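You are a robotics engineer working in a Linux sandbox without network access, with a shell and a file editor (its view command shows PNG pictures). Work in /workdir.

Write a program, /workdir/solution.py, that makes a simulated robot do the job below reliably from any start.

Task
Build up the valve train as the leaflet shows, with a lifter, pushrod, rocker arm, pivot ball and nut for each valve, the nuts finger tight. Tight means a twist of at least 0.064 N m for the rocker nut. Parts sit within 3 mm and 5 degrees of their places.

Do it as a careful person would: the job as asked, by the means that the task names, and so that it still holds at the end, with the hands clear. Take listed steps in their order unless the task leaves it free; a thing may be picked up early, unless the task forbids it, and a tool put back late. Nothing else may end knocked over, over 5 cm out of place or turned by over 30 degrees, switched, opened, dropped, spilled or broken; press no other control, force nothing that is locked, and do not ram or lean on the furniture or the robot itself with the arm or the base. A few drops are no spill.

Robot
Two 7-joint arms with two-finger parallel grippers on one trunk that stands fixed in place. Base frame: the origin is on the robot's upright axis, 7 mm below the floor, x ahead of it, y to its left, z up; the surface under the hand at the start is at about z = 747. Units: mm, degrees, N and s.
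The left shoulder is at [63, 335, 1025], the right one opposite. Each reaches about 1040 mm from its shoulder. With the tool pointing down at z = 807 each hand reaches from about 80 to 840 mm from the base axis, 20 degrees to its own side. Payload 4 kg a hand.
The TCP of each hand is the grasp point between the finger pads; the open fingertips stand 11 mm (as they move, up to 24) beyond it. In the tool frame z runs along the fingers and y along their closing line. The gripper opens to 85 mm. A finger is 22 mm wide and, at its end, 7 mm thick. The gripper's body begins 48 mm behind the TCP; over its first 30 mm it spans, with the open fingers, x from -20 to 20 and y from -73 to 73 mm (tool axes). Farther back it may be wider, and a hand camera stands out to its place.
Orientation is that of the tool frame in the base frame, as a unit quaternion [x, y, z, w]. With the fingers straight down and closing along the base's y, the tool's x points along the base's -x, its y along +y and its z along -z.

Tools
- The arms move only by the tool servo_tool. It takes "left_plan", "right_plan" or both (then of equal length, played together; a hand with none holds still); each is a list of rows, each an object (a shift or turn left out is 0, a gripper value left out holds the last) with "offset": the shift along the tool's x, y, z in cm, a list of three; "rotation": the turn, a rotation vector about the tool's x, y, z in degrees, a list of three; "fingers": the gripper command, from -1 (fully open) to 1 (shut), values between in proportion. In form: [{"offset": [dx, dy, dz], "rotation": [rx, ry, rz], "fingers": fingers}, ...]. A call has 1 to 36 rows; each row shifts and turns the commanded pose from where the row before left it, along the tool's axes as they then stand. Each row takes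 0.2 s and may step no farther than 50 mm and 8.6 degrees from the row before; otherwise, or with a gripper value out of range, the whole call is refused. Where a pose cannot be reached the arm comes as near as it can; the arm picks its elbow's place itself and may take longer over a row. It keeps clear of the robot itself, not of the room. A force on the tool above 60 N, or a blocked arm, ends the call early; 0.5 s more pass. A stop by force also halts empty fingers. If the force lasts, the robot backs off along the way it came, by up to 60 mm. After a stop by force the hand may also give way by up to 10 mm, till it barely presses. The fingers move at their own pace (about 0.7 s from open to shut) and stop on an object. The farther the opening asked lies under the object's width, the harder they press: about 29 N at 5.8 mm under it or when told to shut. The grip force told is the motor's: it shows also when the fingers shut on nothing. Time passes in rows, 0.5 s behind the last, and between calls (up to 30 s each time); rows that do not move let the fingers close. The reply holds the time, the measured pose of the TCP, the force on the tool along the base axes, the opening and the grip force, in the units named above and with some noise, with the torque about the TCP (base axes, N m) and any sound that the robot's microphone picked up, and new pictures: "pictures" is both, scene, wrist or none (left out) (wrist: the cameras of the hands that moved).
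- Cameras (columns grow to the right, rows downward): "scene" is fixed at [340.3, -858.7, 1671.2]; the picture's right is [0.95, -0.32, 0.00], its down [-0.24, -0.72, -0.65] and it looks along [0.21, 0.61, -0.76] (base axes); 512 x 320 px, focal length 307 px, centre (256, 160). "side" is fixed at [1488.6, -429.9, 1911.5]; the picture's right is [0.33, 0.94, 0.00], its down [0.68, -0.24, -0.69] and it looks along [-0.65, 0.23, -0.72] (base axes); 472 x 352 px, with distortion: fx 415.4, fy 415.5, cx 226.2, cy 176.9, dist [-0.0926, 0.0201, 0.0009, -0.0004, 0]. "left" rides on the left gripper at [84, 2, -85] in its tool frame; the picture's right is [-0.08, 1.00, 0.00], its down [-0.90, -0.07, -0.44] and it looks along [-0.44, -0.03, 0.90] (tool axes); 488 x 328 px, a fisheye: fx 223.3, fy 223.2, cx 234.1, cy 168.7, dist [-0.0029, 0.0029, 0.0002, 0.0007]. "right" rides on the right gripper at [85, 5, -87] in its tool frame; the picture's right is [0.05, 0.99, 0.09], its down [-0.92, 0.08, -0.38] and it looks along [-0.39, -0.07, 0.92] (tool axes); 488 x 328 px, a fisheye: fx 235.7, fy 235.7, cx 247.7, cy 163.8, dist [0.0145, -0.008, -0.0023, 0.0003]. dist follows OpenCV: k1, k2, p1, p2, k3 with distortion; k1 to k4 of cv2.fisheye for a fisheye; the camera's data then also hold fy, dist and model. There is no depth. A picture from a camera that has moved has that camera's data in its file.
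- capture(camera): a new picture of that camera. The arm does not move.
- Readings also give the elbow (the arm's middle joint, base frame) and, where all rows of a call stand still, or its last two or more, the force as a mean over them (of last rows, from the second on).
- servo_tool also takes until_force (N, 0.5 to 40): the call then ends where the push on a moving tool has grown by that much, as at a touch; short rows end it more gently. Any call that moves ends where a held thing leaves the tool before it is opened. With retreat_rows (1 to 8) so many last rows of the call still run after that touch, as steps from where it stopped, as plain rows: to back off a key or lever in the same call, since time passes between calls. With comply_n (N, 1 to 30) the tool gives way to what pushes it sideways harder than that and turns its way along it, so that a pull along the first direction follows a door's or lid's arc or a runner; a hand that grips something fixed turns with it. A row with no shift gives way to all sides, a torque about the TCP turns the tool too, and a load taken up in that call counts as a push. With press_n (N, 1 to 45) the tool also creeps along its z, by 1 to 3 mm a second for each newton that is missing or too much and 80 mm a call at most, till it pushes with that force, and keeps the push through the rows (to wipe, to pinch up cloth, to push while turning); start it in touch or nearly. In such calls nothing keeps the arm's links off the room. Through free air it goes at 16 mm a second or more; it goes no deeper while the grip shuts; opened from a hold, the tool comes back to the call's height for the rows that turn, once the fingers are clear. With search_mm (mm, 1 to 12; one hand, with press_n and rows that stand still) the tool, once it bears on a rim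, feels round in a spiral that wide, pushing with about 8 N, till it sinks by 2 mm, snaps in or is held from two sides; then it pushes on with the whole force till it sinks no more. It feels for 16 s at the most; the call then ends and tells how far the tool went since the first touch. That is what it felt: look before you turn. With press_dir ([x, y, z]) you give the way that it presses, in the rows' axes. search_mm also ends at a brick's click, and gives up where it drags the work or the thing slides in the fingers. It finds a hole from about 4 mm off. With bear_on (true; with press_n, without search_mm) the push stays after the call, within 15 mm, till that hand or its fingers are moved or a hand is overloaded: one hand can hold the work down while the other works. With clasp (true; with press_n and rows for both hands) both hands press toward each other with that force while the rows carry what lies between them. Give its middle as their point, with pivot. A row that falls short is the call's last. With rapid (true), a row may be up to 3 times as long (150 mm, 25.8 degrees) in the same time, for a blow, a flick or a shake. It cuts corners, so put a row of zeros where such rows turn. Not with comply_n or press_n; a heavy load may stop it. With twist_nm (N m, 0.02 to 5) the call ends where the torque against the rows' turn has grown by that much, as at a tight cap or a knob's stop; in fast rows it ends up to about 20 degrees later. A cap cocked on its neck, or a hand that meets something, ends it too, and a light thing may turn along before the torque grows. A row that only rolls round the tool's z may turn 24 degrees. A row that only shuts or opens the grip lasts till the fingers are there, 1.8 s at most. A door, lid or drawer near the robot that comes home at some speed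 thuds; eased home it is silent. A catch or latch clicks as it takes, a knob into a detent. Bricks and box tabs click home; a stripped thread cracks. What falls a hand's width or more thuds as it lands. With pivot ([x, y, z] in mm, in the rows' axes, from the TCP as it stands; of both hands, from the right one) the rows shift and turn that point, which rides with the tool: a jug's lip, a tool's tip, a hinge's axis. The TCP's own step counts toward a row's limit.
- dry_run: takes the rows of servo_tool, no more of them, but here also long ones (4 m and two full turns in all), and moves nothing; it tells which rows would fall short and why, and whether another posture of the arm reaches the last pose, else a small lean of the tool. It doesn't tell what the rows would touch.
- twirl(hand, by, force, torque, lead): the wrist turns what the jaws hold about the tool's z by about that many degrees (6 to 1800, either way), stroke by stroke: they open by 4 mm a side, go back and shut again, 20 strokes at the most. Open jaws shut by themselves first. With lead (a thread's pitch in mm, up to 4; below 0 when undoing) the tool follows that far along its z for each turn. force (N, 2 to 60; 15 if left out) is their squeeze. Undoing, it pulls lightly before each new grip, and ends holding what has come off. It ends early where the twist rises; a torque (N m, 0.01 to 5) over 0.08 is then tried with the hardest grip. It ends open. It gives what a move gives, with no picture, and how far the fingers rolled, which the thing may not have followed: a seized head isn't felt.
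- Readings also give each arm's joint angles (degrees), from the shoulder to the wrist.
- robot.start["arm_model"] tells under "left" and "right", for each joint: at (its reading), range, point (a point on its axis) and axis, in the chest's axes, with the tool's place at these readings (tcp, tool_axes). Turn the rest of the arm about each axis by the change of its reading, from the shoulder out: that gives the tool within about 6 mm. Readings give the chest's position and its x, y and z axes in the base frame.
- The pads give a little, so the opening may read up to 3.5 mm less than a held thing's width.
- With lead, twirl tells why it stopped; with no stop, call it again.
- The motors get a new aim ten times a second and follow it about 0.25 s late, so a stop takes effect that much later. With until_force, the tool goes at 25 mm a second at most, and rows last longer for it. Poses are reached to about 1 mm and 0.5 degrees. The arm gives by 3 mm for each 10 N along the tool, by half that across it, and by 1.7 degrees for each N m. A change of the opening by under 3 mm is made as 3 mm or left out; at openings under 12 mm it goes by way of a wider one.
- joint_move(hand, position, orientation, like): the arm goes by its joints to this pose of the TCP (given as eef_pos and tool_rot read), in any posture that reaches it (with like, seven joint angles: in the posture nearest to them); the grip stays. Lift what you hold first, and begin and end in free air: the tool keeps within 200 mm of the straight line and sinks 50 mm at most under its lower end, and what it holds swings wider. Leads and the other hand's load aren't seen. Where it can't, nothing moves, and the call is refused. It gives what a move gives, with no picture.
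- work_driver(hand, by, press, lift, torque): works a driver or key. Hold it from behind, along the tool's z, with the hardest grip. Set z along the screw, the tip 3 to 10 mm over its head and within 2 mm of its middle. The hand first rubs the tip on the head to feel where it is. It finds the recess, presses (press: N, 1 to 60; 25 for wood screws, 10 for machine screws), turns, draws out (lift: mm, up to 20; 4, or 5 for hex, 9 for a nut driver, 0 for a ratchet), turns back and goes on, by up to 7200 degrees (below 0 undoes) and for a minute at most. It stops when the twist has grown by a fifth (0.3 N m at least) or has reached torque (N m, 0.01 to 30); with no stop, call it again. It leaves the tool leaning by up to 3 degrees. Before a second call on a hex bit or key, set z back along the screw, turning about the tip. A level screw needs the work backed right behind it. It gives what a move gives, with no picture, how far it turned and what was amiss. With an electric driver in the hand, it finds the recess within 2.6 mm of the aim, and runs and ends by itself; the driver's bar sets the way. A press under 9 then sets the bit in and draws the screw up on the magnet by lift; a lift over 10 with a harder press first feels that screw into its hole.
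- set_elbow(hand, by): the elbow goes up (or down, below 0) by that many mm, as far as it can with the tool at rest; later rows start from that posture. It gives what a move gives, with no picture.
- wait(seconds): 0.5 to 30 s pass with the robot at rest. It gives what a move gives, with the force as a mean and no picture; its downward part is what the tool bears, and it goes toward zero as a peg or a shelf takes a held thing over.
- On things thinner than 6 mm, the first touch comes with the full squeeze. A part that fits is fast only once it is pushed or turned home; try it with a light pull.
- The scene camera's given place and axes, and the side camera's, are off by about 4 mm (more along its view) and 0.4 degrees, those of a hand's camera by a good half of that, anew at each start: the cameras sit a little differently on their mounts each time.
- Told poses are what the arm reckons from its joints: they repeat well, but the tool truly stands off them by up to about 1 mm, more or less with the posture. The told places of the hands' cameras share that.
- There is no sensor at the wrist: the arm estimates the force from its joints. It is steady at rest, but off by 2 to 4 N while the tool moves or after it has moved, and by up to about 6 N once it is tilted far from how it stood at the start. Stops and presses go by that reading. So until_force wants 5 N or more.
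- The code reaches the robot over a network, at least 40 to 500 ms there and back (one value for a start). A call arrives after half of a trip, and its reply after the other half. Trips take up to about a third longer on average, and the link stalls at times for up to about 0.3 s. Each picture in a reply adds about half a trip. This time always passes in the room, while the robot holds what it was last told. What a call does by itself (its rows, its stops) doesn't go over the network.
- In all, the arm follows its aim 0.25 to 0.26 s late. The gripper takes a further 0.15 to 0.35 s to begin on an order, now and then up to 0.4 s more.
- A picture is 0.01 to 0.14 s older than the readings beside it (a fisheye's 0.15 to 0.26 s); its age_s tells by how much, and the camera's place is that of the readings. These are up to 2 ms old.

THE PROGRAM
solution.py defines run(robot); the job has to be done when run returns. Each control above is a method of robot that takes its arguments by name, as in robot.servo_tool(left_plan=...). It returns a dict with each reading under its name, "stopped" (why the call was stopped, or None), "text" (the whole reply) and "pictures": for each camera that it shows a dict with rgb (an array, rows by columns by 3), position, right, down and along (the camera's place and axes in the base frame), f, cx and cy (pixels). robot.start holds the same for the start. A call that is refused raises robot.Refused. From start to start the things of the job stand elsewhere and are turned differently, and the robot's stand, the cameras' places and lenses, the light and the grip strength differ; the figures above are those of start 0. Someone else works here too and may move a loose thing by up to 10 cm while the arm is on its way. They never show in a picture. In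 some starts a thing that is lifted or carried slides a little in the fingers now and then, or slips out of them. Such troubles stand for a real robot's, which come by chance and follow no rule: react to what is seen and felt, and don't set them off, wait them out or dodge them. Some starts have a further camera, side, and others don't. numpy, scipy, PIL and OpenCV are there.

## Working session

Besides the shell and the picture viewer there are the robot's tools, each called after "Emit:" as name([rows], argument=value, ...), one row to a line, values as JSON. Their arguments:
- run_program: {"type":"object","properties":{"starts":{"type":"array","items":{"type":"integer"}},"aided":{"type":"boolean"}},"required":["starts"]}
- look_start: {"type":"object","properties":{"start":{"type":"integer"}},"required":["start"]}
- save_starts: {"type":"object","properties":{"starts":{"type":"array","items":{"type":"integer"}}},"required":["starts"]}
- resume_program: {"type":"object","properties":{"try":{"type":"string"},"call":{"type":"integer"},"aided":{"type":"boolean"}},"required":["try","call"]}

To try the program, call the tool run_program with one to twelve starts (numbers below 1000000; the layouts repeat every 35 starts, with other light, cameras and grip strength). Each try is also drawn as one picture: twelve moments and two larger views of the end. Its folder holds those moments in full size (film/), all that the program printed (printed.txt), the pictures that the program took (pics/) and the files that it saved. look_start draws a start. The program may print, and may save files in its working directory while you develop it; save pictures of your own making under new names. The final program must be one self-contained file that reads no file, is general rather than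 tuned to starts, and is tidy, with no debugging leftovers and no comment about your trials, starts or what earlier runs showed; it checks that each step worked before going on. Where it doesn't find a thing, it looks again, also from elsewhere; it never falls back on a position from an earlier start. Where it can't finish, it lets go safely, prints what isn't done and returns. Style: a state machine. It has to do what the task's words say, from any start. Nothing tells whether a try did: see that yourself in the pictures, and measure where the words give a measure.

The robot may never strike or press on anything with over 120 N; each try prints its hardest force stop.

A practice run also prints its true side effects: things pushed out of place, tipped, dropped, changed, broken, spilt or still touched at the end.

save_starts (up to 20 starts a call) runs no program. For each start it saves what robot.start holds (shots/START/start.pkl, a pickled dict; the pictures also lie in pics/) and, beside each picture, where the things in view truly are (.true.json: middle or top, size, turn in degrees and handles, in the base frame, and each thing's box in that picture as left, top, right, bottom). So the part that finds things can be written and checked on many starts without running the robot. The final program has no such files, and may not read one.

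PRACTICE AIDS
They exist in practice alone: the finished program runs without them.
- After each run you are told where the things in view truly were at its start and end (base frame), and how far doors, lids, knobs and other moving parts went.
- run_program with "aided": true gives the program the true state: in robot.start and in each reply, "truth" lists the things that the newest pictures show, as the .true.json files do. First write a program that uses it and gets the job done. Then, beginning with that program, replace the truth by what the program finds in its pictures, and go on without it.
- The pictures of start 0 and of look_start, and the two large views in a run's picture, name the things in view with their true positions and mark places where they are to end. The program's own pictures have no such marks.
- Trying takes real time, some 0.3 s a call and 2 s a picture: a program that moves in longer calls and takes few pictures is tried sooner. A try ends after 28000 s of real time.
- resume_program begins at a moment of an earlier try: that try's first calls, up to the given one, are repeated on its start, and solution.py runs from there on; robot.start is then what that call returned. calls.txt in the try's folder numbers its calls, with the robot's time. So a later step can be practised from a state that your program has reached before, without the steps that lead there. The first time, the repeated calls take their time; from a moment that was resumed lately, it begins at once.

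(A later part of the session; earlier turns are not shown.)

```bash
cd /workdir && cat src/d_arm.py && cat devrun.py build.py
```

```text
# ---------------------------------------------------------------------------- the arms

UPPER_ARM, FOREARM, HAND = 420.8, 314.3, 309.5
NEAREST, FARTHEST = 265.0, 728.0
ROWS_PER_CALL = 36


class Trouble(Exception):
    """A step did not go as planned."""


class Link:
    """The robot, with its newest readings."""

    def __init__(self, robot):
        self.robot = robot
        self.readings = dict(robot.start)

    def call(self, control, **arguments):
        try:
            reply = getattr(self.robot, control)(**arguments)
        except self.robot.Refused as refusal:
            raise Trouble(f"{control} was refused: {refusal}") from refusal
        self.readings.update(reply)
        return reply


def glide(start, goal, step=45.0, turn_step=8.0):
    """Poses on the straight way from start to goal, both included."""
    way, rotation = goal[:3, 3] - start[:3, 3], rotation_between(start, goal)
    count = np.ceil(max(1, np.linalg.norm(way) / step, np.linalg.norm(rotation) / turn_step))
    share = np.linspace(0, 1, int(count) + 1)[:, None]
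    poses = np.tile(start, (len(share), 1, 1))
    poses[:, :3, 3] += share * way
    poses[:, :3, :3] = start[:3, :3] @ Rotation.from_rotvec(share * rotation, degrees=True).as_matrix()
    return poses


class Arm:
    """One arm with its gripper and camera. Joint angles count the same way on both arms."""

    def __init__(self, link, side):
        self.link, self.side = link, side
        self.mount = Mount()
        self.held = self.unreached = None
        model = link.readings["arm_model"][side]
        self.shoulder = np.array([*model["point"][0][:2], 0]) + link.readings["chest position"]
        mirror = np.sign(np.dot(model["axis"][6], model["tool_axes"][2]))
        self.signs = np.array([-mirror, 1, mirror, 1, mirror, 1, mirror])
        self.first_view = View(link.readings["pictures"][side], self.mount, self.pose)
        self.camera = inverse(self.pose) @ self.first_view.told

    def reading(self, name):
        return np.array(self.link.readings[f"{self.side}_{name}"], float)

    @property
    def pose(self):
        return shift(self.reading("eef_pos")) @ turn(Rotation.from_quat(self.reading("tool_rot")).as_rotvec(True))

    @property
    def gap(self):
        return float(self.reading("finger_gap"))

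    @property
    def joints(self):
        return self.signs * self.reading("joint angles")

    @property
    def hand(self):
        """Balls that cover the hand and the part that it holds."""
        own = hand_balls(round(self.gap))
        return np.vstack([own, self.held.balls]) if self.held else own

    def postures(self, poses):
        """For each tool pose, with the elbow up: the elbow, the wrist and the joint angles."""
        poses = np.reshape(poses, (-1, 4, 4))
        wrist = poses[:, :3, 3] - HAND * poses[:, :3, 2]
        span = np.clip(np.linalg.norm(wrist - self.shoulder, axis=1, keepdims=True), NEAREST - 15, FARTHEST + 5)
        out = unit(wrist - self.shoulder)
        rise = np.arccos((UPPER_ARM ** 2 + span ** 2 - FOREARM ** 2) / (2 * UPPER_ARM * span))
        upper = np.cos(rise) * out + np.sin(rise) * unit(Z - out[:, 2:] * out)
        along, across = unit(span * out - UPPER_ARM * upper), unit(np.cross(Z, out))
        bend = np.stack([np.cross(across, along), across, along], 1) @ poses[:, :3, :3]
        angles = (np.arctan2(out[:, 1], out[:, 0]), np.arccos(out[:, 2:]) - rise, np.zeros(len(poses)),
                  np.arccos((upper * along).sum(1)), np.arctan2(bend[:, 1, 2], bend[:, 0, 2]),
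                  np.arccos(np.clip(bend[:, 2, 2], -1, 1)), np.arctan2(-bend[:, 2, 1], bend[:, 2, 0]))
        return self.shoulder + UPPER_ARM * upper, wrist, np.degrees(np.column_stack(angles))

    def tool_poses(self, joints):
        upper = Rotation.from_euler("ZYZ", joints[:, :3], degrees=True)
        fore = upper * Rotation.from_rotvec(joints[:, 3:4] * Y, degrees=True)
        hand = fore * Rotation.from_euler("ZYZ", joints[:, 4:] + 180 * Z, degrees=True)
        poses = np.tile(np.eye(4), (len(joints), 1, 1))
        poses[:, :3, :3] = hand.as_matrix()
        poses[:, :3, 3] = self.shoulder + upper.apply(UPPER_ARM * Z) + fore.apply(FOREARM * Z) + hand.apply(HAND * Z)
        return poses

    def strain(self, poses):
        """How near each pose brings the arm to a limit: 0 is at ease, over 1 is out of reach."""
        _, wrist, joints = self.postures(poses)
        span, out = (np.linalg.norm((wrist - self.shoulder)[:, :axes], axis=1) for axes in (3, 2))
        swing, _, _, _, twist, bend, roll = np.abs(joints).T
        spare = [(FARTHEST - span) / 30, (span - NEAREST) / 50, (out - 130) / 100, (130 - swing) / 30,
                 (140 - twist) / 50, (bend - 10) / 12, (113 - bend) / 10, (165 - roll) / 30]
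        return np.maximum(1 - np.min(spare, axis=0), 0)

    def can_glide(self, poses):
        strain, joints = self.strain(poses), self.postures(poses)[2]
        return strain.max() <= max(1.05, strain[0] + 0.05) and np.abs(np.diff(joints, axis=0)).max() < 90

    def sweep(self, start, goal):
        """The tool's poses while the joints go evenly from one set of angles to another."""
        count = np.abs((goal - start) / (1.2, 1.2, 2, 2, 3, 3, 6)).max()
        return self.tool_poses(np.linspace(start, goal, 2 * int(count / 2) + 3))

    def drawn_in(self, pose):
        """The pose, moved level toward the shoulder if it lies beyond reach."""
        out = pose[:3, 3] - HAND * pose[:3, 2] - self.shoulder
        excess = np.hypot(*out[:2]) - np.sqrt(max((FARTHEST - 3) ** 2 - out[2] ** 2, 0))
        return shift(-max(excess, 0) * bearing(heading(out))) @ pose

    def detours(self, start, goal):
        """Poses within reach to either side of the middle of a swing."""
        way = self.sweep(*self.postures([start, goal])[2])
        aside = unit(np.cross(Z, goal[:3, 3] - start[:3, 3]))
        poses = np.array([shift(distance * aside) @ way[len(way) // 2] for distance in (90, -90, 200, -200)])
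        return poses[self.strain(poses) < 0.95]

    def swing(self, goal, joints=None):
        """Goes to a pose by the joints, in stages where the way bulges; tells whether the robot found a way."""
        if self.miss(goal) < 5:
            return True
        joints = self.postures(goal)[2][0] if joints is None else joints
        way = self.sweep(self.joints, joints)
        bulge = way[:, :3, 3] - np.linspace(way[0, :3, 3], way[-1, :3, 3], len(way))
        if np.abs(bulge).max() > 120 or way[:, 2, 3].min() < way[[0, -1], 2, 3].min() - 30:
            return self.swing(way[len(way) // 2], (self.joints + joints) / 2) and self.swing(goal, joints)
        try:
            reply = self.link.call("joint_move", hand=self.side, position=goal[:3, 3].tolist(),
                                   orientation=Rotation.from_matrix(goal[:3, :3]).as_quat().tolist(),
                                   like=(self.signs * joints).tolist())
        except Trouble:
            note("swing refused", self.pose[:3, 3], goal[:3, 3], self.joints, joints)  # dev
            return False
        self.unreached = None
        self.check_arrival(goal, reply)
        return True

    def follow(self, poses, gap=None, rest=0, **options):
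        """Moves through the poses, of which the first is the present one, then rests for some rows.

        Rows count from the pose last asked for, so one that the arm did not reach is taken back first.
        """
        if len(poses) and self.unreached is not None:
            poses = [*glide(self.unreached, poses[0])[:-1], *poses]
        rows = [{"offset": list(a[:3, :3].T @ (b[:3, 3] - a[:3, 3]) / 10), "rotation": list(rotation_between(a, b))}
                for a, b in zip(poses, poses[1:])] + [{"offset": [0, 0, 0]} for _ in range(rest)]
        if gap is not None:
            rows[0]["fingers"] = 1 - 2 * gap / OPEN
        for first in range(0, len(rows), ROWS_PER_CALL):
            last = first + ROWS_PER_CALL >= len(rows)
            extras = {name: value for name, value in options.items() if last or name != "pictures"}
            reply = self.link.call("servo_tool", **{f"{self.side}_plan": rows[first:first + ROWS_PER_CALL]}, **extras)
            if reply["stopped"]:
                self.unreached = None
                return reply
        if len(poses):
            self.unreached = poses[-1] if self.miss(poses[-1]) > 3 else None
        return reply

    def move(self, *goals, step=25.0, **options):
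        """Goes straight from pose to pose through free air."""
        poses = [self.pose]
        for goal in goals:
            if not np.allclose(goal, poses[-1]):
                poses += list(glide(poses[-1], goal, step)[1:])
        if len(poses) > 1:
            self.check_arrival(goals[-1], self.follow(poses, **options))

    def settle(self, goal):
        """Closes in on a nearby pose."""
        for tolerance in 0.4, 1.0:
            if self.miss(goal) > tolerance:
                self.move(goal, step=10, rest=1)

    def feel(self, goal, step=1.0, force=5.0):
        """Moves slowly toward a pose, and tells whether a touch came first."""
        return bool(self.follow(glide(self.pose, goal, step, step), until_force=force)["stopped"])

    def open_to(self, gap):
        self.follow([], gap=gap, rest=2)

    def miss(self, goal):
        """How far the tool is from a pose, a degree counting as a millimetre."""
        return max(np.linalg.norm(goal[:3, 3] - self.pose[:3, 3]), np.linalg.norm(rotation_between(self.pose, goal)))

    def check_arrival(self, goal, reply):
        if reply["stopped"] or self.miss(goal) > 10:
            raise Trouble(f"the {self.side} hand fell short: {reply['stopped']}")

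    def look(self):
        reply = self.follow([], rest=2, pictures="wrist")
        if self.side not in reply["pictures"]:
            reply = self.link.call("capture", camera=self.side)
        view = View(reply["pictures"][self.side], self.mount, self.pose)
        mask_fingers(view, round(self.gap))
        return view
"""dev harness, appended to the library in solution.py"""
import sys,time,pickle,traceback,glob,os
sys.path.insert(0,'/workdir')
import devlog
cv2.setNumThreads(1)
ROBOT=None
def describe(pl):
    if pl is None: return '-'
    return '%s c%.0f p%+.0f r%.0f w%.0f o%d v%s'%(pl.arm.side[0],pl.cost,np.sign(pl.tool[2,0])*angle_between(pl.tool[:3,2],-Z),90-angle_between(pl.tool[:3,1],Z),pl.width,pl.opening-pl.width,pl.valve)
def pk(p): return None if p is None else (KINDS.index(p.kind),p.pose,p.score)
def every(b): return b.loose+b.hunches+list(b.fitted.values())
def unpk(p): return None if p is None else Part(KINDS[p[0]],p[1],p[2])
def note(*a,job=None,**shots):
    if ROBOT is None:
        if os.environ.get('NOTE'): print('   ',*a)
        return
    print('%4d %4.0f %3.0f'%(ROBOT.n,ROBOT.t,time.process_time()),'' if job else '    ',*a)
    def put(**d): pickle.dump(dict(d,n=ROBOT.n),SHOTS); SHOTS.flush()
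    for s in shots.values():
        v=s[0]; pic=dict(v.picture,rgb=cv2.imencode('.png',np.ascontiguousarray(v.picture['rgb']))[1])
        put(tag=a[0],pic=pic,tool=v.tool,err=v.mount.error,wood=v.mount.wood,clear=cv2.imencode('.png',v.clear)[1],part=pk(s[1]),engine=s[2] if len(s)>2 else None)
    if job and job.bench and job.bench.table:
        b=job.bench; t=b.table; pl=job.plan
        if not hasattr(t,'dumped'):
            t.dumped=1; put(tag='table',engine=t.engine,trays=[(TRAYS.index(s),p) for s,p in t.trays],top=(t.top[0].corners,t.top[1]),relief=vars(t.clutter[0]))
        put(tag='state',state=a[0],engine=b.engine,loose=[pk(p) for p in b.loose],hunches=[pk(p) for p in b.hunches],prints=b.fingerprints,fitted={(KINDS.index(k),v):pk(p) for (k,v),p in b.fitted.items()},held=pk(job.arm.held),arm=job.arm.side,
            mounts={x.side:(x.mount.error,x.mount.wood) for x in job.arms},target=every(b).index(job.target) if job.target in every(b) else None,
            plan=pl and dict(vars(pl),arm=pl.arm.side,part=pk(pl.part)),simple={k:v for k,v in vars(job).items() if isinstance(v,(int,float,set))})
def records(path):
    out=[]
    with open(path+'/shots.pkl','rb') as f:
        while True:
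            try: out.append(pickle.load(f))
            except EOFError: return out
class Still:
    def __init__(s,d): s.start=d
def restore(path,n,state=None):
    """the job as it was at the last state change up to call n"""
    L=devlog.read(path+'/log.pkl',1); R=records(path); job=Job(Still(L[0][2]))
    t=next(r for r in R if r['tag']=='table'); s=[r for r in R if r['tag']=='state' and r['n']<=n and state in(None,r['state'])][-1]
    for e in L[:n+1]: job.link.readings.update({k:v for k,v in e[2].items() if k!='pictures'})
    b=job.bench=Bench(s['engine']); tb=b.table=Table.__new__(Table); rel=Relief.__new__(Relief); vars(rel).update(t['relief'])
    tb.engine=t['engine']; tb.trays=[(TRAYS[i],p) for i,p in t['trays']]; tb.top=Shape([t['top'][0]]),t['top'][1]; tb.clutter=rel,t['engine']
    b.loose=[unpk(p) for p in s['loose']]; b.fitted={(KINDS[k],v):unpk(p) for (k,v),p in s['fitted'].items()}
    b.hunches=[unpk(p) for p in s.get('hunches',[])]; b.fingerprints=s.get('prints',[])
    A={a.side:a for a in job.arms}; job.arm=A[s['arm']]; job.arm.held=unpk(s['held']); vars(job).update(s['simple'])
    for h,(e,w) in s['mounts'].items(): A[h].mount.correct(e); A[h].mount.wood=w
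    job.target=None if s['target'] is None else every(b)[s['target']]
    if s['plan']: job.plan=Plan(**dict(s['plan'],arm=A[s['plan']['arm']],part=job.target or unpk(s['plan']['part'])))
    return job,State[s['state']],L[:n+1]
def run(robot):
    global ROBOT,SHOTS
    out=sys.stdout; sys.stdout=open('out.txt','w',buffering=1); np.set_printoptions(precision=1,suppress=True,linewidth=250,legacy='1.25')
    SHOTS=open('shots.pkl','wb')
    try:
        if robot.start['time_s']>0:
            path,n=open('/workdir/resume.txt').read().split(); job,state,L=restore('/workdir/runs/'+path,int(n))
            ROBOT=job.link.robot=devlog.Logged(robot,devlog.read('/workdir/runs/'+path+'/log.pkl',0)[:int(n)+1]); job.link.readings.update(robot.start); job.troubles=0; job.run(state)
        else: ROBOT=devlog.Logged(robot); Job(ROBOT).run()
    except Exception: traceback.print_exc(file=sys.stdout)
    sys.stdout=out
import glob,sys,re
def source(): return '\n\n'.join(open(f).read() for f in sorted(glob.glob('/workdir/src/[a-z]_*.py'))).rstrip('\n')+'\n'
if __name__=='__main__':
    s=source(); open('/workdir/lib.py','w').write(s)
    if 'dev' in sys.argv: open('/workdir/solution.py','w').write(s+'\n\n'+open('/workdir/devrun.py').read())
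    if 'final' in sys.argv: open('/workdir/solution.py','w').write(''.join(l for l in s.splitlines(True) if not l.rstrip().endswith('# dev')))
```

```bash
cd /workdir && cat src/e_ground.py src/f_parts.py
```

```text
# ---------------------------------------------------------------------------- the table


def largest_patches(mask, count):
    """The largest connected patches of a mask, each as a mask."""
    labels, _ = ndimage.label(mask)
    sizes = np.bincount(labels.ravel())[1:]
    return [labels == i + 1 for i in np.argsort(-sizes)[:count]]


def enclosing_rectangle(points):
    """The level pose, facing about along x, and the size of the least rectangle round the points."""
    centre, _, angle = cv2.minAreaRect(points[:, :2].astype(np.float32))
    pose = shift(*centre, 0) @ turn(((angle + 45) % 90 - 45) * Z)
    return pose, np.ptp(apply(inverse(pose), points), axis=0)[:2]


def learn_wood(views, engine):
    """Notes the colour that the table near the engine has in each camera."""
    points = apply(engine, box((-200, -170, -140, 115, 140), range(-300, 301, 20), (0,)))
    for mount in {view.mount for view in views}:
        samples = [view.sample(view.project(points), view.tones) for view in views if view.mount is mount]
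        mount.wood = np.median(np.vstack([tones[clear] for tones, clear in samples]), axis=0)


def ground_votes(views, engine, cells):
    """For each cell, the share of the views that show wood there, and the share that show a tray."""
    votes, counts = 0, 0
    for view in views:
        found, clear = view.sample(view.project(apply(engine, cells)), view.grounds)
        clear[clear] = ~ENGINE_BULK.hides(cells[clear], apply(inverse(engine), view.eye))
        votes, counts = votes + found * clear[..., None], counts + clear[..., None]
    return np.moveaxis(votes / np.maximum(counts, 1), -1, 0)


def fit_tray(views, engine, cells):
    """The shape and pose of the tray that covers these cells."""
    rough, size = enclosing_rectangle(cells)
    shape = TRAYS[int(size.prod() > 36500)]
    if abs(size[1] - 2 * shape.high[0]) < abs(size[0] - 2 * shape.high[0]) - 30:
        rough = rough @ turn(-np.copysign(90, rough[1, 0]) * Z)

    def place(values):
        return engine @ rough @ shift(*values[:2], 0) @ turn(values[2] * Z)

    def sights(values):
        return [(view, shape, inverse(view.pose) @ place(values)) for view in views]

    return shape, place(align(sights, np.zeros(3), [5, 5, 5], (4, 2, 2)))


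class Relief:
    """Things of unknown shape: over each covered cell, solid up to where some view shows wood behind."""

    STEP = 10.0

    def __init__(self, views, engine, cells, covered):
        columns = cells[covered][:, None] + box((0,), (0,), np.arange(0, 330, self.STEP))
        free = np.zeros(columns.shape[:2], bool)
        for view in views if covered.any() else ():
            found, clear = view.sample(view.project(apply(engine, columns)), view.grounds)
            free |= ndimage.binary_opening(clear & (found[..., 0] > 0.5), np.ones((1, 4)))
        heights = np.zeros(covered.shape)
        heights[covered] = self.STEP * np.cumprod(~free, axis=1).sum(1)
        self.heights = ndimage.grey_closing(heights, 5) * ndimage.binary_propagation(heights > 90, mask=covered)
        for patch in largest_patches(self.heights > 0, 1):
            self.heights[patch] = np.minimum(self.heights, self.easel(cells, patch))[patch]
        air = self.heights[..., None] <= np.arange(0, 450, self.STEP)
        self.field = self.STEP * (ndimage.distance_transform_edt(air) - 1)
        self.low, self.high = cells[0, 0], cells[-1, -1] + heights.max() * Z

    @staticmethod
    def easel(cells, patch):
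        """How high the leaflet, which leans back from a long straight edge, can be over this patch."""
        columns = np.flatnonzero(patch.any(0))
        front = cells[patch.argmax(0)[columns], columns]
        depths = [(front @ bearing(yaw), bearing(yaw)) for yaw in range(-30, 31)]
        depth, back = max(depths, key=lambda pair: np.sum(pair[0] < pair[0].min() + 12))
        if np.sum(depth < depth.min() + 15) < 25:
            return np.inf
        return 1.8 * (cells @ back - depth.min() + 15)

    def distance(self, points, exact_within=np.inf):
        found = ndimage.map_coordinates(self.field, (points - self.low).T / self.STEP, order=1, mode="nearest")
        return np.minimum(found, exact_within)


class Table:
    """The table top with the engine, the trays and the other things that stand on it."""

    def __init__(self, views, engine):
        self.engine = engine
        learn_wood(views, engine)
        cells = grid(np.arange(-400, 600, 5), np.arange(-750, 750, 5))
        wood, tray = ground_votes(views, engine, cells + TRAY_TOP / 2 * Z)
        self.trays = [fit_tray(views, engine, cells[patch])
                      for patch in largest_patches(tray > 0.4, 2) if patch.sum() > 600]
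        bare, = largest_patches(ndimage.binary_opening(wood + tray > 0.6, iterations=3), 1)
        middle, size = enclosing_rectangle(cells[bare])
        self.top = Shape([box(*zip(-size / 2, size / 2), (-200, 200))]), engine @ middle
        points = apply(engine, cells.reshape(-1, 3))
        covered = (wood < 0.3).ravel() & (distance_from(*self.top, points) < 5)
        for shape, pose in self.screens:
            covered &= distance_from(shape, pose, points, 15) > 12
        covered = ndimage.binary_opening(covered.reshape(wood.shape), np.ones((7, 7)))
        self.clutter = Relief(views, engine, cells[::2, ::2], covered[::2, ::2]), engine

    @property
    def screens(self):
        return [(ENGINE, self.engine), *self.trays]

    @property
    def sleeves(self):
        return [foot for shape, pose in self.trays if shape is TRAYS[0] for foot in apply(pose, SLEEVES)]

    def ground(self, points):
        """The points, each moved up or down onto the table, a tray or the engine's foot."""
        result = np.array(points, float)
        result[:, 2] = self.engine[2, 3]
        decks = [(PLATE, self.engine), (SHELF, self.engine)]
        decks += [(np.column_stack([shape.low, [*shape.high[:2], TRAY_TOP]]), pose) for shape, pose in self.trays]
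        for limits, pose in decks:
            (low, high), local = np.transpose(limits), apply(inverse(pose), points)
            result[((low < local) & (local < high))[:, :2].all(1), 2] = apply(pose, high)[2]
        return result

    def plain(self, points):
        """Whether each point on the ground is clear of the engine, the clutter, the table's edge and the trays' corners and labels."""
        plain = (distance_from(*self.top, points) < -15) & (distance_from(*self.clutter, points) > 12)
        for shape, pose in self.trays:
            local = apply(inverse(pose), points)[:, :2]
            beyond = np.abs(local) - shape.high[:2]
            plain &= (np.linalg.norm(beyond, axis=1) > 6) & ((beyond.max(1) > 0) | (local[:, 0] > shape.low[0] + 25))
        return plain & (distance_from(ENGINE, self.engine, points, 5) > 4)

    def cells(self, step, inset=0.0):
        """Points all over the open ground."""
        shape, pose = self.top
        xs, ys = (np.arange(low + inset, high - inset, step) for low, high in zip(shape.low[:2], shape.high))
        points = self.ground(apply(pose, grid(xs, ys).reshape(-1, 3)))
        return points[(distance_from(*self.clutter, points) > -5)
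                      & (distance_from(ENGINE_BULK, self.engine, points + 10 * Z, 5) > 4)]
# ---------------------------------------------------------------------------- the parts

BLACK, STEEL, ZINC = np.eye(3)


@dataclass(eq=False)
class Kind:
    """A sort of part. Its frame lies at its middle, with z up as it sits in the engine."""
    name: str
    shape: Shape
    spots: np.ndarray
    rests: list
    clarity: float


@dataclass(eq=False)
class Part:
    kind: Kind
    pose: np.ndarray
    score: float = 0.0

    @property
    def centre(self):
        return self.pose[:3, 3]

    @property
    def upright(self):
        return angle_between(self.pose[:3, 2], Z) < 20

    @property
    def bottom(self):
        return apply(self.pose, self.kind.shape.corners)[:, 2].min()

    @property
    def core(self):
        """Points well inside the part."""
        spans = [np.linspace(-0.6, 0.6, 7 if size > 20 else 3) * size for size in self.kind.shape.high]
        return apply(self.pose, box(*spans))

    @property
    def balls(self):
        """Balls (x, y, z, radius) that cover the part."""
        sizes = self.kind.shape.high
        radius = np.hypot(*np.sort(sizes)[:2])
        end = np.eye(3)[sizes.argmax()] * max(sizes.max() - 0.7 * radius, 0)
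        return np.column_stack([apply(self.pose, np.linspace(-end, end, 9)), np.full(9, radius)])

    def overlaps(self, other):
        if np.linalg.norm(self.centre - other.centre) > self.kind.shape.high.max() + other.kind.shape.high.max():
            return False
        return any(np.all(np.abs(apply(inverse(a.pose), b.core)) < a.kind.shape.high - 1, axis=1).any()
                   for a, b in ((self, other), (other, self)))


def spots(points, normals, finish):
    """Points with the finish that they show toward their normal, or to all sides if it is zero."""
    return np.hstack([np.broadcast_to(values, (len(points), 3)) for values in (points, normals, finish)])


def rests(tilt, headings, span=360):
    """A way to lie on level ground, as its turns."""
    return [turn(span * i / headings * Z) @ turn(tilt) for i in range(headings)]


def lifter_kind():
    radius, top = 10.75, 25.15
    edges = [ring(0, 0, top, radius, 20), ring(0, 0, top, 7.9, 16), flanks(0, 0, radius, (-top, top), 6),
             ring(0, 0, -top, radius, 14), ring(0, 0, -3.3, radius, 10), ring(0, 0, 3.3, radius, 10)]
    around = polygon(0, 0, 0, 1, 8)
    marks = [spots(4 * around + top * Z, Z, BLACK), spots(9.3 * around + top * Z, Z, STEEL),
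             spots(6 * around - top * Z, -Z, STEEL), spots(radius * around, around, BLACK),
             *(spots(radius * around + z * Z, around, STEEL) for z in (-14, 14))]
    return Kind("lifter", Shape([post(0, 0, radius, (-top, top), 24)], edges), np.vstack(marks),
                [rests(0 * Y, 1), rests(90 * Y, 24), rests(180 * Y, 1)], 0.55)


def pushrod_kind():
    radius, top, tube = 3.9, 70.4, (-61.3, 61.3)
    solid = np.vstack([post(0, 0, radius, (3 - top, top - 3)), post(0, 0, 1.5, (-top, top))])
    shape = Shape([solid], [flanks(0, 0, radius, tube, 7), *(ring(0, 0, z, radius, 12) for z in tube)])
    propped = [rests(tilt * Y, headings) for tilt, headings in ((78, 72), (62, 60), (45, 48), (28, 36))]
    around = polygon(0, 0, 0, 1, 6)
    marks = [spots(box((0,), (0,), range(-27, 28, 18)), 0, BLACK), spots(box((0,), (0,), (45,)), 0, BLACK),
             *(spots(3 * around + z * Z, around, STEEL if abs(z) > 62 else BLACK) for z in (-66, -65, -58, 58, 65, 66))]
    return Kind("pushrod", shape, np.vstack(marks), [rests(90 * Y, 45, 180), *propped], 0.72)


def rocker_kind():
    half, wall = 13.15, 10.85
    ridge = [(-38.8, 3.6), (-20.2, 9.1), (13.2, 9.1), (38.8, 3.6)]
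    belly = [(-23.8, -1.5), (-19.2, -9.1), (8.1, -9.1), (12.7, -1.5)]
    solids = [box((-19.2, 8.1), (-half, half), (-9.1, -6.8)), box((-38.8, -22), (-half, half), (-1.5, 2)),
              box((11, 38.8), (-half, half), (-1.5, 2)), post(-29.8, 0, 5, (2, 6), 8)]
    edges = [line((x, -wall, 2), (x, wall, 2), 3.5) for x in (-38.8, -22, 11, 38.8)]
    edges += [rectangle((-11.6, 0.5), (-5.6, 5.6), z, 4) for z in (-6.8, -9.1)]
    edges += [ring(-29.8, 0, 2.5, 5.5, 8), *(line((x, -half, -9.1), (x, half, -9.1), 3.5) for x in (-19.2, 8.1))]
    rims = []
    for side in (1, -1):
        ys = (side * wall, side * half)
        solids += [slab(ridge + [(-38.8, -1.5), (38.8, -1.5)], ys), slab(belly, ys)]
        edges.append(chain(slab(ridge, ys[1:]), 4.5))
        rims.append(chain(slab([(-38.8, -1.5), *belly, (38.8, -1.5)], ys[1:]), 6))
    marks = spots(box((-34, -26, 16, 24, 33), (-7, 7), (2,)), 0, ZINC)
    return Kind("rocker arm", Shape(solids, edges, rims), marks,
                [rests(0 * X, 36), rests(180 * X, 36), rests(90 * X, 36), rests(-90 * X, 36)], 0.52)


def ball_kind():
    top, bore = 5.55, 5.15
    profile = [(9.75, top), (9.75, 1), (9.6, -0.6), (9.15, -2.3), (8.35, -3.9), (7, -top)]
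    edges = [ring(0, 0, top, 9.75, 20), ring(0, 0, top, bore, 12), ring(0, 0, -top, bore, 12), flanks(0, 0, 9.75, (1, top), 2)]
    rims = [chain([radius * out + z * Z for radius, z in profile[1:]], 3) for out in polygon(0, 0, 0, 1, 16)]
    shape = Shape([np.vstack([polygon(0, 0, z, radius, 16) for radius, z in profile])], edges, [ring(0, 0, -top, 7, 16), *rims])
    around = polygon(0, 0, 0, 1, 8)
    marks = [spots(7.5 * around + top * Z, Z, STEEL), spots(7 * around - 5 * Z, -Z, STEEL),
             spots(9.75 * around + 2.5 * Z, around, STEEL), spots(9.3 * around - 1.5 * Z, unit(around - 0.4 * Z), STEEL),
             spots(top * Z - 2 * around, 0.75 * unit(around + Z), BLACK)]
    return Kind("pivot ball", shape, np.vstack(marks),
                [rests(0 * Y, 1), rests(55 * Y, 12), rests(90 * Y, 16), rests(180 * Y, 1)], 0.72)


def nut_kind():
    top = 12.2
    corners = apply(turn(30 * Z), polygon(0, 0, 0, 9.35, 6))
    edges = [line(corner - top * Z, corner + top * Z, 5) for corner in corners]
    rims = [chain(corners + z * Z, 3, closed=True) for z in (-top, top)]
    marks = [spots(0.6 * corners + z * Z, 0, BLACK) for z in (-8, 8)]
    return Kind("nut", Shape([np.vstack([corners - top * Z, corners + top * Z])], edges, rims), np.vstack(marks),
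                [rests(90 * Y, 9, 180), rests(0 * Y, 3, 60)], 0.54)


KINDS = LIFTER, PUSHROD, ROCKER, BALL, NUT = lifter_kind(), pushrod_kind(), rocker_kind(), ball_kind(), nut_kind()
```

```bash
cd /workdir && cat src/g_finding.py; sed -n 1,110p src/b_shapes.py
```

```text
# ---------------------------------------------------------------------------- finding parts

SURE, LIKELY, DOUBTFUL = 0.7, 0.5, 0.33


def best_first(parts):
    return sorted(parts, key=lambda part: -part.score)


def evidence(view, kind, pose, offsets):
    """How well the edges and the finish of a part fit the picture at each offset, and how much that counts."""
    eye = apply(inverse(pose), view.eye)
    points, tangents = kind.shape.outline(eye)
    along = np.subtract(*view.project(apply(pose, [points + tangents, points])))
    length = np.linalg.norm(along, axis=1) + 1e-6
    across = np.float32([along[:, 1] ** 2 - along[:, 0] ** 2, -2 * along.prod(1)] / length ** 2)
    points = apply(pose, points)
    grain, shown = view.sample(view.project(points, offsets), view.grain)
    if len(offsets) == 1:
        shown &= view.unscreened(points + offsets)
    fit = (grain[..., 0] * across[0] + grain[..., 1] * across[1]) * shown
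    lengthwise = length * (0.5 + 0.45 * unit(across @ length) @ across)
    edges = [fit @ share / (shown @ share + 0.3) for share in (lengthwise, length - lengthwise)]
    edges = np.average(np.sort(edges, axis=0), axis=0, weights=(1, 3) if kind is PUSHROD else (13, 7))
    marks, normals, finishes = kind.spots[:, :3], kind.spots[:, 3:6], kind.spots[:, 6:]
    squareness = normals @ unit(eye)
    skyward = (2 * squareness[:, None] * normals - unit(eye)) @ unit(pose[2, :3])
    facing = np.where(normals.any(1), ramp(squareness, 0.6, 0.9), 1) * np.where(finishes @ STEEL, ramp(skyward, 0.1, 0.5), 1)
    found, clear = view.sample(view.project(apply(pose, marks), offsets), view.finishes)
    finish = (np.minimum(np.einsum("ijk,jk->ij", found, finishes), 1) * clear @ facing + 0.2) / (clear @ facing + 0.5)
    return edges, finish, shown.mean(1) ** 3 * (330 / np.linalg.norm(eye)) ** 2 * 330 * length.mean() / view.focal[0]


def likeness(views, kind, pose, offsets=np.zeros((1, 3)), open_to=1.0):
    """How much the views look like this part at each offset, from about 0 to 1."""
    edges, finish, weights = np.moveaxis([evidence(view, kind, pose, offsets) for view in views], 1, 0)
    weights = weights * open_to
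    weights /= weights.sum(0) + 0.08
    return (edges * weights).sum(0) * (0.3 + 0.7 * (finish * weights).sum(0)) / kind.clarity


def best_views(views, points, count):
    """The nearest views that show the points."""
    def merit(view):
        shown = view.sample(view.project(points))[1]
        shown[shown] = view.unscreened(points[shown])
        return shown.mean() / np.linalg.norm(view.eye - points.mean(0)) ** 2

    rated = sorted(((merit(view), i) for i, view in enumerate(views)), reverse=True)
    return [views[i] for value, i in rated[:count] if value > 0]


def refine(views, part, reaches, leeway=(5, 5, 3, 8, 8, 20)):
    """The part, moved onto its edges in the pictures."""
    def place(values):
        return shift(values[:3]) @ turn_about(part.centre, values[3:]) @ part.pose

    def sights(values):
        pose = place(values)
        return [(view, part.kind.shape, camera @ pose) for view, camera in zip(views, cameras)]

    cameras = [inverse(view.pose) for view in views]
    pose = place(align(sights, np.zeros(6), leeway, reaches))
    return Part(part.kind, pose, likeness(views, part.kind, pose)[0])


def marked_cells(views, table, cells, height, images):
    """The cells over which, at this height, most of the nearer views show a mark in their images."""
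    total, weights = 0, 1e-3
    points, to_engine = cells + height * Z, inverse(table.engine)
    for view, image in zip(views, images):
        values, shown = view.sample(view.project(points), image)
        shown[shown] = ~ENGINE_BULK.hides(apply(to_engine, points[shown]), apply(to_engine, view.eye))
        weight = shown * (300 / np.linalg.norm(points - view.eye, axis=-1)) ** 4
        total, weights = total + weight * np.minimum(values, 1), weights + weight
    return cells[total > 0.76 * weights]


def promising(views, table, cells, kind, rest):
    """The cells over which edges of unlike direction meet or, for the middle of a pushrod, something black shows."""
    if kind is not PUSHROD:
        return marked_cells(views, table, cells, 8, [4 * view.bustle for view in views])
    images = [cv2.dilate(1.5 * view.finishes @ BLACK, np.ones((5, 5))) for view in views]
    return marked_cells(views, table, cells, -Part(kind, rest).bottom, images)


def guesses(views, table, cells, kind, turns):
    """The best places for a part that lies in one of these turns on one of these cells, best first."""
    found = []
    tiles = np.unique(cells[:, :2] // 90, axis=0, return_inverse=True)[1].ravel()
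    for tile in np.unique(tiles):
        places = cells[tiles == tile]
        middle = places.mean(0)
        near = best_views(views, places[::5] + 10 * Z, 3)
        open_to = np.array([view.unscreened(places + 20 * Z) for view in near]) + 0.2
        for rest in turns if near else ():
            pose = rest @ scaled(scale_of(table.engine))
            pose = shift(middle - apply(pose, kind.shape.corners)[:, 2].min() * Z) @ pose
            scores = likeness(near, kind, pose, places - middle, open_to)
            found += [Part(kind, shift(places[i] - middle) @ pose, scores[i])
                      for i in np.argsort(-scores)[:12] if scores[i] > 0.15]
    return best_first(found)


def firm_up(views, guess):
    """The best fit of a part near a guess."""
    def best_among(part, offsets, costs):
        scores = likeness(views, part.kind, part.pose, offsets) - costs
        return refine(views, Part(part.kind, shift(offsets[scores.argmax()]) @ part.pose), (2, 1.5, 1.5))

    views = best_views(views, guess.core + 5 * Z, 6)
    if not views:
        return Part(guess.kind, guess.pose)
    around = box((-2.4, -1.2, 0, 1.2, 2.4), (-2.4, -1.2, 0, 1.2, 2.4), (-4, 0, 4))
    part = best_among(guess, around, 0.01 * np.abs(around[:, 2]))
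    if part.kind is PUSHROD and not part.upright:
        part = best_among(part, np.arange(-25, 25)[:, None] * part.pose[:3, 2], 0)
    return part


def sunk(table, part):
    """How deep the part lies in the ground; negative if it floats."""
    skin = apply(part.pose, np.vstack([part.kind.shape.corners, part.kind.shape.edges[:, :3]]))
    return (table.ground(skin + 1.5 * unit(part.centre - skin)) - skin)[:, 2].max()


def polished(views, table, part):
    """The best fit of the part as it is, end for end, upside down, or propped on something."""
    def merit(fit):
        explained = sum(len(fit.kind.shape.outline(apply(inverse(fit.pose), view.eye))[0]) for view in views)
        return (fit.score + 0.04 * bool(flips) * fit.pose[2, 2] - 0.03 * max(sunk(table, fit) - 2, 0)) * explained ** 0.4

    def propped(tilt):
        tilted = Part(part.kind, turn_about(part.centre, tilt) @ part.pose)
        return firm_up(views, Part(part.kind, shift(max(sunk(table, tilted), 0) * Z) @ tilted.pose))

    flips = {LIFTER: [Y], BALL: [Y], ROCKER: [X, Y, Z]}.get(part.kind, [])
    for _ in range(3):
        part = max((firm_up(views, Part(part.kind, part.pose @ turn(180 * axis))) for axis in (0 * Z, *flips)), key=merit)
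        other = max(map(propped, polygon(0, 0, 0, 70 / part.kind.shape.high.max() ** 0.5, 8)), key=merit)
        if merit(other) < 1.05 * merit(part):
            break
        part = other
    return part


def settled(table, part):
    """The part, set square on the ground if it is seen to lie nearly so."""
    pose = part.pose
    if part.kind in (LIFTER, PUSHROD, BALL):
        pose = frame(part.centre, np.cross(Z, pose[:3, 2] + 1e-6 * X), pose[:3, 2]) @ scaled(scale_of(pose))
    ups = np.vstack([Z, -Z, polygon(0, 0, 0, 1, 6 if part.kind is NUT else 4)]) @ rigid(pose)[:3, :3].T
    up = ups[ups[:, 2].argmax()]
    if angle_between(up, Z) < 120 / part.kind.shape.high.max() - 1.5:
        pose = turn_about(part.centre, angle_between(up, Z) * unit(np.cross(up, Z))) @ pose
    depth = sunk(table, Part(part.kind, pose))
    return Part(part.kind, shift(depth * (depth > -3) * Z) @ pose, part.score - 0.05 * max(depth - 3, 0))


def out_of_place(table, part, depth):
    """Whether the part would lie inside the engine, or is one of the bolt heads, which look like pivot balls."""
    at_bolt = np.linalg.norm((apply(table.engine, BOLTS) - part.centre)[:, :2], axis=1).min() < 10
    return (at_bolt and part.kind is BALL) or distance_from(ENGINE, table.engine, part.core + 2 * Z, 1).min() < -depth


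def sift(parts):
    """The best of these parts that do not take up one another's room."""
    kept = []
    for part in best_first(parts):
        if not any(part.overlaps(other) for other in kept):
            kept.append(part)
    return kept


def find_kind(views, table, cells, kind, turns, count, known):
    """Parts of one kind; each place gets a few tries before the next is looked at."""
    found, tries = [], {}
    for guess in guesses(views, table, cells, kind, turns):
        place = next((other for other in tries if guess.overlaps(other)), guess)
        if tries.get(place, 0) >= 3 or any(guess.overlaps(other) for other in known if other.score > 0.85):
            continue
        if out_of_place(table, guess, 3.5):
            continue
        if place is guess and len(tries) >= count:
            break
        tries[place] = tries.get(place, 0) + 1
        found.append(firm_up(views, guess))
    return [part for part in found if not out_of_place(table, part, 2)]


def rod_in_sleeve(views, table, foot):
    """The best fit of a pushrod that leans any way in or against a sleeve, where little evidence is needed."""
    def leaning(lean):
        pose = shift(foot) @ turn(lean) @ scaled(scale_of(table.engine)) @ shift(PUSHROD.shape.high * Z)
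        scores = likeness(views, PUSHROD, pose, offsets)
        return Part(PUSHROD, shift(offsets[scores.argmax()]) @ pose, scores.max())

    views = best_views(views, foot + box((0,), (0,), (50, 90, 130)), 5) or views
    offsets = box(np.arange(-12, 13, 1.5), np.arange(-12, 13, 1.5), (0,))
    leans = np.vstack([0 * Z, *(polygon(0, 0, 0, 2.5 * step, 6 * step) for step in (1, 2, 3))])
    rods = [refine(views, rod, (3, 2, 1.5), (2, 2, 0.01, 3, 3, 0.01)) for rod in best_first(map(leaning, leans))[:5]]
    rod = best_first(rods)[0]
    return replace(rod, score=1.6 * rod.score)


def ball_at_bolt(views, table, bolt):
    """The best fit of a pivot ball at this bolt; only a hunch unless it shows higher than the bolt's washer."""
    ball = Part(BALL, table.engine @ shift(bolt + BALL.shape.high * Z))
    views, offsets = best_views(views, ball.core, 6) or views, box(range(-12, 13), range(-12, 13), (0,))
    raised, flush = (likeness(views, BALL, ball.pose, offsets - depth * Z) for depth in (0, 8))
    lead = raised.max() - flush.max()
    return Part(BALL, shift(offsets[raised.argmax()]) @ ball.pose, raised.max() if lead > 0.05 else DOUBTFUL + 0.05 * (1 + lead))


def find_in_fixtures(views, table, cells, wanted):
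    """The pushrods that stand in sleeves and the pivot balls that lie at bolts, on these cells."""
    def sought(kind, point):
        return kind in wanted and np.any(np.abs(cells - point).max(1) < 5)

    found = [rod_in_sleeve(views, table, foot) for foot in table.sleeves if sought(PUSHROD, foot)]
    found += [ball_at_bolt(views, table, bolt) for bolt in BOLTS if sought(BALL, apply(table.engine, bolt))]
    return [part for part in found if part.score > DOUBTFUL]


def find_lying(views, table, cells, wanted, known):
    """The other parts on these cells, best first; parts that lie unusually are sought while some are missing."""
    found = list(known)
    for way in range(max(len(kind.rests) for kind in wanted)):
        for kind, count in wanted.items():
            lacking = count - sum(part.kind is kind and part.score > SURE for part in found)
            if lacking > 0 and way < len(kind.rests):
                places = promising(views, table, cells, kind, kind.rests[way][0])
                for part in found:
                    if part.score > 0.85:
                        places = places[distance_from(part.kind.shape, part.pose, places + 6 * Z, 5) > 3]
                found = sift(found + find_kind(views, table, places, kind, kind.rests[way], lacking + 4, found))
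    return [part for part in found if part.score > DOUBTFUL and part not in known]


def blots(views, table, cells, known):
    """The middles of the marks on the bare table and trays that the known parts do not explain."""
    images = [np.minimum(cv2.dilate(1 - view.grounds.sum(2), np.ones((3, 3))), 4 * view.bustle) for view in views]
    cells = marked_cells(views, table, cells[table.plain(cells)], 6, images)
    for part in known:
        cells = cells[distance_from(part.kind.shape, part.pose, cells + 6 * Z, 12) > 10]
    while len(cells):
        apart = np.linalg.norm(cells[:, None] - cells, axis=2)
        apart = apart[(apart < 10).sum(1).argmax()]
        blot, cells = cells[apart < 10], cells[apart > 25]
        if len(blot) < 9:
            return
        for view in best_views(views, blot + 8 * Z, 1):
            if distance_from(*table.clutter, np.linspace(blot[0], view.eye, 40)).min() > 0:
                note("blot", len(blot), blot.mean(0))  # dev
                yield blot.mean(0)


def find_parts(views, table, wanted):
    """All that may be a wanted part anywhere on the table, best first."""
    cells = table.cells(3.5)
    found = find_in_fixtures(views, table, cells, wanted)
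    found = sift(found + find_lying(views, table, cells, wanted, found))
    known = [part for part in found if part.score > LIKELY]
    places = list(itertools.islice(blots(views, table, cells, known), 5))
    for kind, count in wanted.items():
        if sum(part.kind is kind and part.score > SURE for part in known) < count:
            guesses_ = [Part(kind, shift(place) @ kind.rests[0][0] @ scaled(scale_of(table.engine)), LIKELY) for place in places]
            found = [part for part in found if part.kind is not kind] + sift(guesses_ + [part for part in found if part.kind is kind])
    return best_first(replace(settled(table, part), score=part.score) for part in found)
# ---------------------------------------------------------------------------- the engine

# The engine's frame lies on the table midway between the studs; x runs from bores to valves.
VALVE_YS = (-81.5, -29.2, 29.2, 81.5)
BORE_X, BORE_TOP, STUD_TOP, SPRING_X, SPRING_TOP, GUIDE_TOP = -60.4, 61.0, 231.5, 36.5, 201.5, 176.8
PLATE = ((-94.8, 85.6), (-150.4, 150.4), (0, 8))
SHELF = ((-83.4, -17), (-112.5, 112.5), (8, 24))
BLOCK = ((-17.5, 67), (-112.5, 112.5), (8, 101))
HEAD = ((-18, 67.5), (-113, 113), (101, 161))
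BOLTS = box((-78.2, 69), (-134, 134), (8,))


def engine_shape():
    solids = [box(*PLATE), box(*SHELF), box(*BLOCK), box(*HEAD), box((-66, -54), (-81, 81), (20, 50))]
    edges = [rectangle((-19, 68.2), (-114, 114), 101.2, 14)]
    for y in VALVE_YS:
        guide = [(-36, y - 14.3), (12.5, y - 14.3), (12.5, y + 14.3), (-36, y + 14.3)]
        solids += [post(BORE_X, y, 17.5, (20, BORE_TOP)), post(0, y, 13, (161, 174), 8),
                   box((-40, 12.5), (y - 14.3, y + 14.3), (174, GUIDE_TOP)),
                   post(0, y, 4.8, (GUIDE_TOP, STUD_TOP), 8), post(SPRING_X, y, 14.4, (161, SPRING_TOP))]
        edges += [ring(BORE_X, y, BORE_TOP, 17.5, 16), ring(SPRING_X, y, SPRING_TOP, 14.4, 20),
                  flanks(0, y, 4.8, (192, 228), 6), chain([(*corner, GUIDE_TOP) for corner in guide], 8)]
    return Shape(solids, edges, [rectangle(*PLATE[:2], z, 10) for z in PLATE[2]])


def faces(xs, ys, zs, spacing):
    """Points spread over the top and the sides of a box."""
    limits = (xs, ys, zs)
    inner = [np.arange(a + (b - a) % spacing / 2, b, spacing) for a, b in limits]
    return np.vstack([box(*inner[:axis], limits[axis][axis == 2:], *inner[axis + 1:]) for axis in range(3)])


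def engine_colours():
    """Points on the engine and on the wood about it, with their usual colours."""
    wood = box((-125, -105, 100, 125), range(-140, 141, 35), (0,))
    rims = np.vstack([polygon(SPRING_X, y, SPRING_TOP, 9, 4) for y in VALVE_YS])
    groups = [(faces(*PLATE, 22), (50, 48, 48)), (faces(*SHELF, 24), (125, 48, 22)),
              (faces(*BLOCK, 24), (135, 50, 20)), (faces(*HEAD, 22), (90, 84, 74)), (wood, (190, 140, 70)),
              (box((-24, -10, 4), VALVE_YS, (GUIDE_TOP,)), (35, 33, 33)), (rims, (160, 135, 65))]
    return np.vstack([p for p, _ in groups]), np.vstack([np.tile(c, (len(p), 1)) for p, c in groups])


def tray_shape(length, fittings):
    """A tray with rows (x, radius, height) of rings, sleeves or pegs."""
    xs, ys = (-length / 2, length / 2), (-99.5, 99.5)
    posts = [post(x, y, radius, (TRAY_TOP, TRAY_TOP + height), 8)
             for x, radius, height in fittings for y in SLEEVES[:, 1]]
    return Shape([box(xs, ys, (0, TRAY_TOP)), *posts], rims=[rectangle(xs, ys, z, 10) for z in (0, TRAY_TOP)])


ENGINE = engine_shape()
ENGINE_BULK = Shape([box((-18, 68), (-113, 113), (0, 161)), box((-40, 50), (-96, 96), (161, 200)),
                     box((-78, -17), (-100, 100), (0, 58))])
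TRAY_TOP = 10.0
SLEEVES = box((46,), (-76, -25.3, 25.3, 76), (TRAY_TOP,))
TRAYS = (tray_shape(150, [(-28, 15, 6), (46, 8, 35)]), tray_shape(219, [(57, 3, 5), (-17, 3, 5), (-68, 3, 5)]))

# ---------------------------------------------------------------------------- the gripper

OPEN = 85.0
PAD_LENGTH = 37.5


def tip_reach(gap):
    """How far the fingertips stand beyond the TCP at this opening."""
    return np.sqrt(57.5 ** 2 - (gap / 2 - 5.5) ** 2) - 33


def balls(radius, xs, ys, zs):
    return np.array([(*centre, radius) for centre in itertools.product(xs, ys, zs)], float)


def link(radius, xs, a, b, count):
    return np.array([(x, *point, radius) for x in xs for point in np.linspace(a, b, count)])


@functools.lru_cache(maxsize=None)
def finger_links(gap):
    """The links of both fingers in the tool frame, each as balls (x, y, z, radius)."""
    y, z = gap / 2, tip_reach(gap)
    knuckle, heel = (y + 7.7, z - 44.5), (y + 25.7, z - 51)
    crank = (30.6, -83.5) + 31.7 * bearing(33 - np.degrees(np.arcsin((y - 5.5) / 57.5)))[:2]
    finger = [link(3.3, (-7.7, -2.6, 2.6, 7.7), (y + 3.3, z - 3.3), (y + 3.3, z - 35), 7),
              link(4.5, (-3.5, 3.5), (y + 7.5, z - 16), (y + 8.5, z - 36), 4),
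              link(7, (-7, 7), knuckle, heel, 3), link(7, (-13, 0, 13), knuckle, (13.2, -77.5), 5),
              link(8, (-7, 7), heel, crank, 5)]
    return [part * (1, side, 1, 1) for part in finger for side in (1, -1)]


PALM = np.vstack([balls(10, (-10, 10), (-28, 0, 28), (-75,)), balls(14, (-22, 22), (-18, 0, 18), (-98,))])
WRIST = np.vstack([balls(47, (0,), (0,), range(-135, -330, -35)), balls(13, (-41,), (-10, 10), (-95, -115)),
                   balls(27, (81,), (0,), (-99,)), balls(25, (60,), (-28, 0, 28), (-150,))])


@functools.lru_cache(maxsize=None)
def hand_balls(gap):
    return np.vstack([*finger_links(gap), PALM, WRIST])


def open_pads_shape():
    solids, edges = [], []
    for side in (1, -1):
        face, inner, outer = side * 42.5, side * 43.7, side * 49.1
        solids.append(box((-11, 11), (face, outer), (-26.5, 11)))
        edges += [chain([(11, inner, -26.5), (11, outer, -26.5), (11, outer, 7.5), (11, inner, 7.5)], 2, True),
                  line((-6, face, 10.8), (6, face, 10.8), 1.5), line((-10.7, face, -24), (-10.7, face, 5), 2)]
    return Shape(solids, edges)


OPEN_PADS = open_pads_shape()
```

```bash
cd /workdir && cat lg.sh tr.sh; ls runs | tail -22 | tr '\n' ' '; ./lg.sh 18:24 225 300 | cut -c1-200; cat devlog.py | head -50
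```

```text
#!/bin/bash
# lg.sh run:start n0 n1 : the log between two calls
r=${1%:*}; s=${1#*:}; awk -v a=$2 -v b=$3 '/^ *[0-9]/{n=$1} n>=a&&n<=b' /workdir/runs/$(printf %03d $r)_start$s/out.txt | grep -vE "CHOOSE$|over seat|engine offset|over nut|INSPECT$|PICK$|FIT$|VERIFY$" | sed -E 's/^ *([0-9]+) +[0-9]+ +[0-9]+ +/\1 /; s/array//g; s/ +/ /g' | cut -c1-${4:-150}
#!/bin/bash
# tr.sh run : trouble lines of each start
for d in $(ls -dv /workdir/runs/$(printf %03d $1)_start*); do echo "== ${d##*start} $(grep -E '^ *[0-9]' $d/out.txt | tail -1 | cut -c1-14) tight: $(grep 'nut top' $d/out.txt | awk '{printf "%s ",$NF}') setdowns: $(grep -c ' SET_DOWN' $d/out.txt)"; awk '/^ *[0-9]/{n=$1} /^[A-Z_]+:|Error|^  File/{print "  ",n,substr($0,1,'${2:-130}')} /Not done/{s=s substr($0,10)} END{if(s)print "   ND",s}' $d/out.txt; done
017_start12 017_start25 017_start4 017_start7 018_start14 018_start15 018_start18 018_start19 018_start20 018_start22 018_start23 018_start24 019_start11 019_start13 019_start18 019_start2 019_start21 019_start25 019_start28 019_start30 019_start32 019_start9 228 inspect pushrod [597.9 125. 816.6] [(([ 4.5, -27.3, -0.3]), 0.49), (([ 16.4, -11.3, 0. ]), 0.33)]
228 wide [(([615. , 56.8, 816.2]), 0.74), (([620.6, 69.1, 816.6]), 0.57), (([620.1, 121. , 821. ]), 0.5), (([602.4, 97.8, 816.3]), 0.49), (([593.4, 1.
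234 inspect pushrod [608.2 78.4 816.6] []
234 wide [(([620. , 171.1, 816.6]), 0.89), (([619.2, 176.4, 743.3]), 0.49), (([663.8, 3.9, 748.6]), 0.46)]
240 inspect pushrod [620. 171.1 816.6] [(([ 3.3, -1.7, -0.1]), 0.38)]
240 wide [(([632.4, 72.4, 816.4]), 0.87), (([626.1, 119.8, 816.5]), 0.87), (([655.1, 42.6, 743.6]), 0.39), (([580.4, 56.9, 754.3]), 0.38), (([623.2, 1
246 inspect pushrod [626.1 119.8 816.5] [(([-19.7, 0.7, -0. ]), 0.85)]
246 plan l c6 p-15 r-4 w8 o16 v2
251 hover [-1. 0.8 -0. ] 0.90
253 touch 113.2 0.0
255 gap 7.6 of 7.6 [0.8 1.5 0.3]
FIT: no free way for the left hand
256 RECOVER
FIT: no free way for the left hand
258 RECOVER
260 SET_DOWN
SET_DOWN: no free way for the left hand
260 RECOVER
262 SET_DOWN
SET_DOWN: no free way for the left hand
262 RECOVER
264 SET_DOWN
275 inspect pushrod [401.7 32.1 748.2] []
275 wide [(([479.9, -75.8, 751.4]), 0.61), (([505.3, 73.6, 757.5]), 0.43)]
283 inspect pushrod [632.4 72.4 816.4] [(([-5.5, 10. , 3.4]), 0.52), (([-12.6, 8.7, 0.1]), 0.42)]
283 wide [(([626. , 131.2, 816.4]), 0.81), (([626.9, 82.5, 819.9]), 0.52)]
INSPECT: the left hand fell short: None
285 RECOVER
291 inspect pushrod [615. 56.8 816.2] []
291 wide [(([621.9, 81.7, 816.5]), 0.79), (([626.8, 177.2, 806.9]), 0.5), (([518.9, -36.2, 745.8]), 0.33)]
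299 inspect pushrod [621.9 81.7 816.5] [(([ 0.4, -0.6, -0. ]), 0.75)]
299 plan l c3 p-10 r-2 w8 o16 v2
"""dev wrapper: logs every reply"""
import pickle,sys,time,cv2,numpy as np,traceback
class Logged:
    def __init__(s,r,old=None):
        s.r=r; s.start=r.start; s.Refused=r.Refused; s.f=open('log.pkl','wb'); s.n=0; s.t=r.start['time_s']
        if old is None: s.put('start',{},r.start)
        else:
            for e in old: pickle.dump(e,s.f)
            s.n=len(old)-1
    def put(s,name,args,rep):
        rep=dict(rep); s.t=rep.get('time_s',s.t)
        rep['pictures']={k:dict(p,rgb=cv2.imencode('.png',np.ascontiguousarray(p['rgb']))[1]) for k,p in rep.get('pictures',{}).items()}
        pickle.dump((name,args,rep,time.time()),s.f); s.f.flush()
    def __getattr__(s,name):
        def f(**a):
            s.n+=1
            try: rep=getattr(s.r,name)(**a)
            except s.Refused as e: s.put(name,a,{'refused':str(e)}); raise
            s.put(name,a,rep); return rep
        return f
def read(path,decode=None):
    out=[]
    with open(path,'rb') as f:
        while True:
            try: e=pickle.load(f)
            except EOFError: break
            if decode is None or len(out)<decode:
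                for p in e[2].get('pictures',{}).values(): p['rgb']=cv2.imdecode(p['rgb'],1)
            out.append(e)
    return out
```

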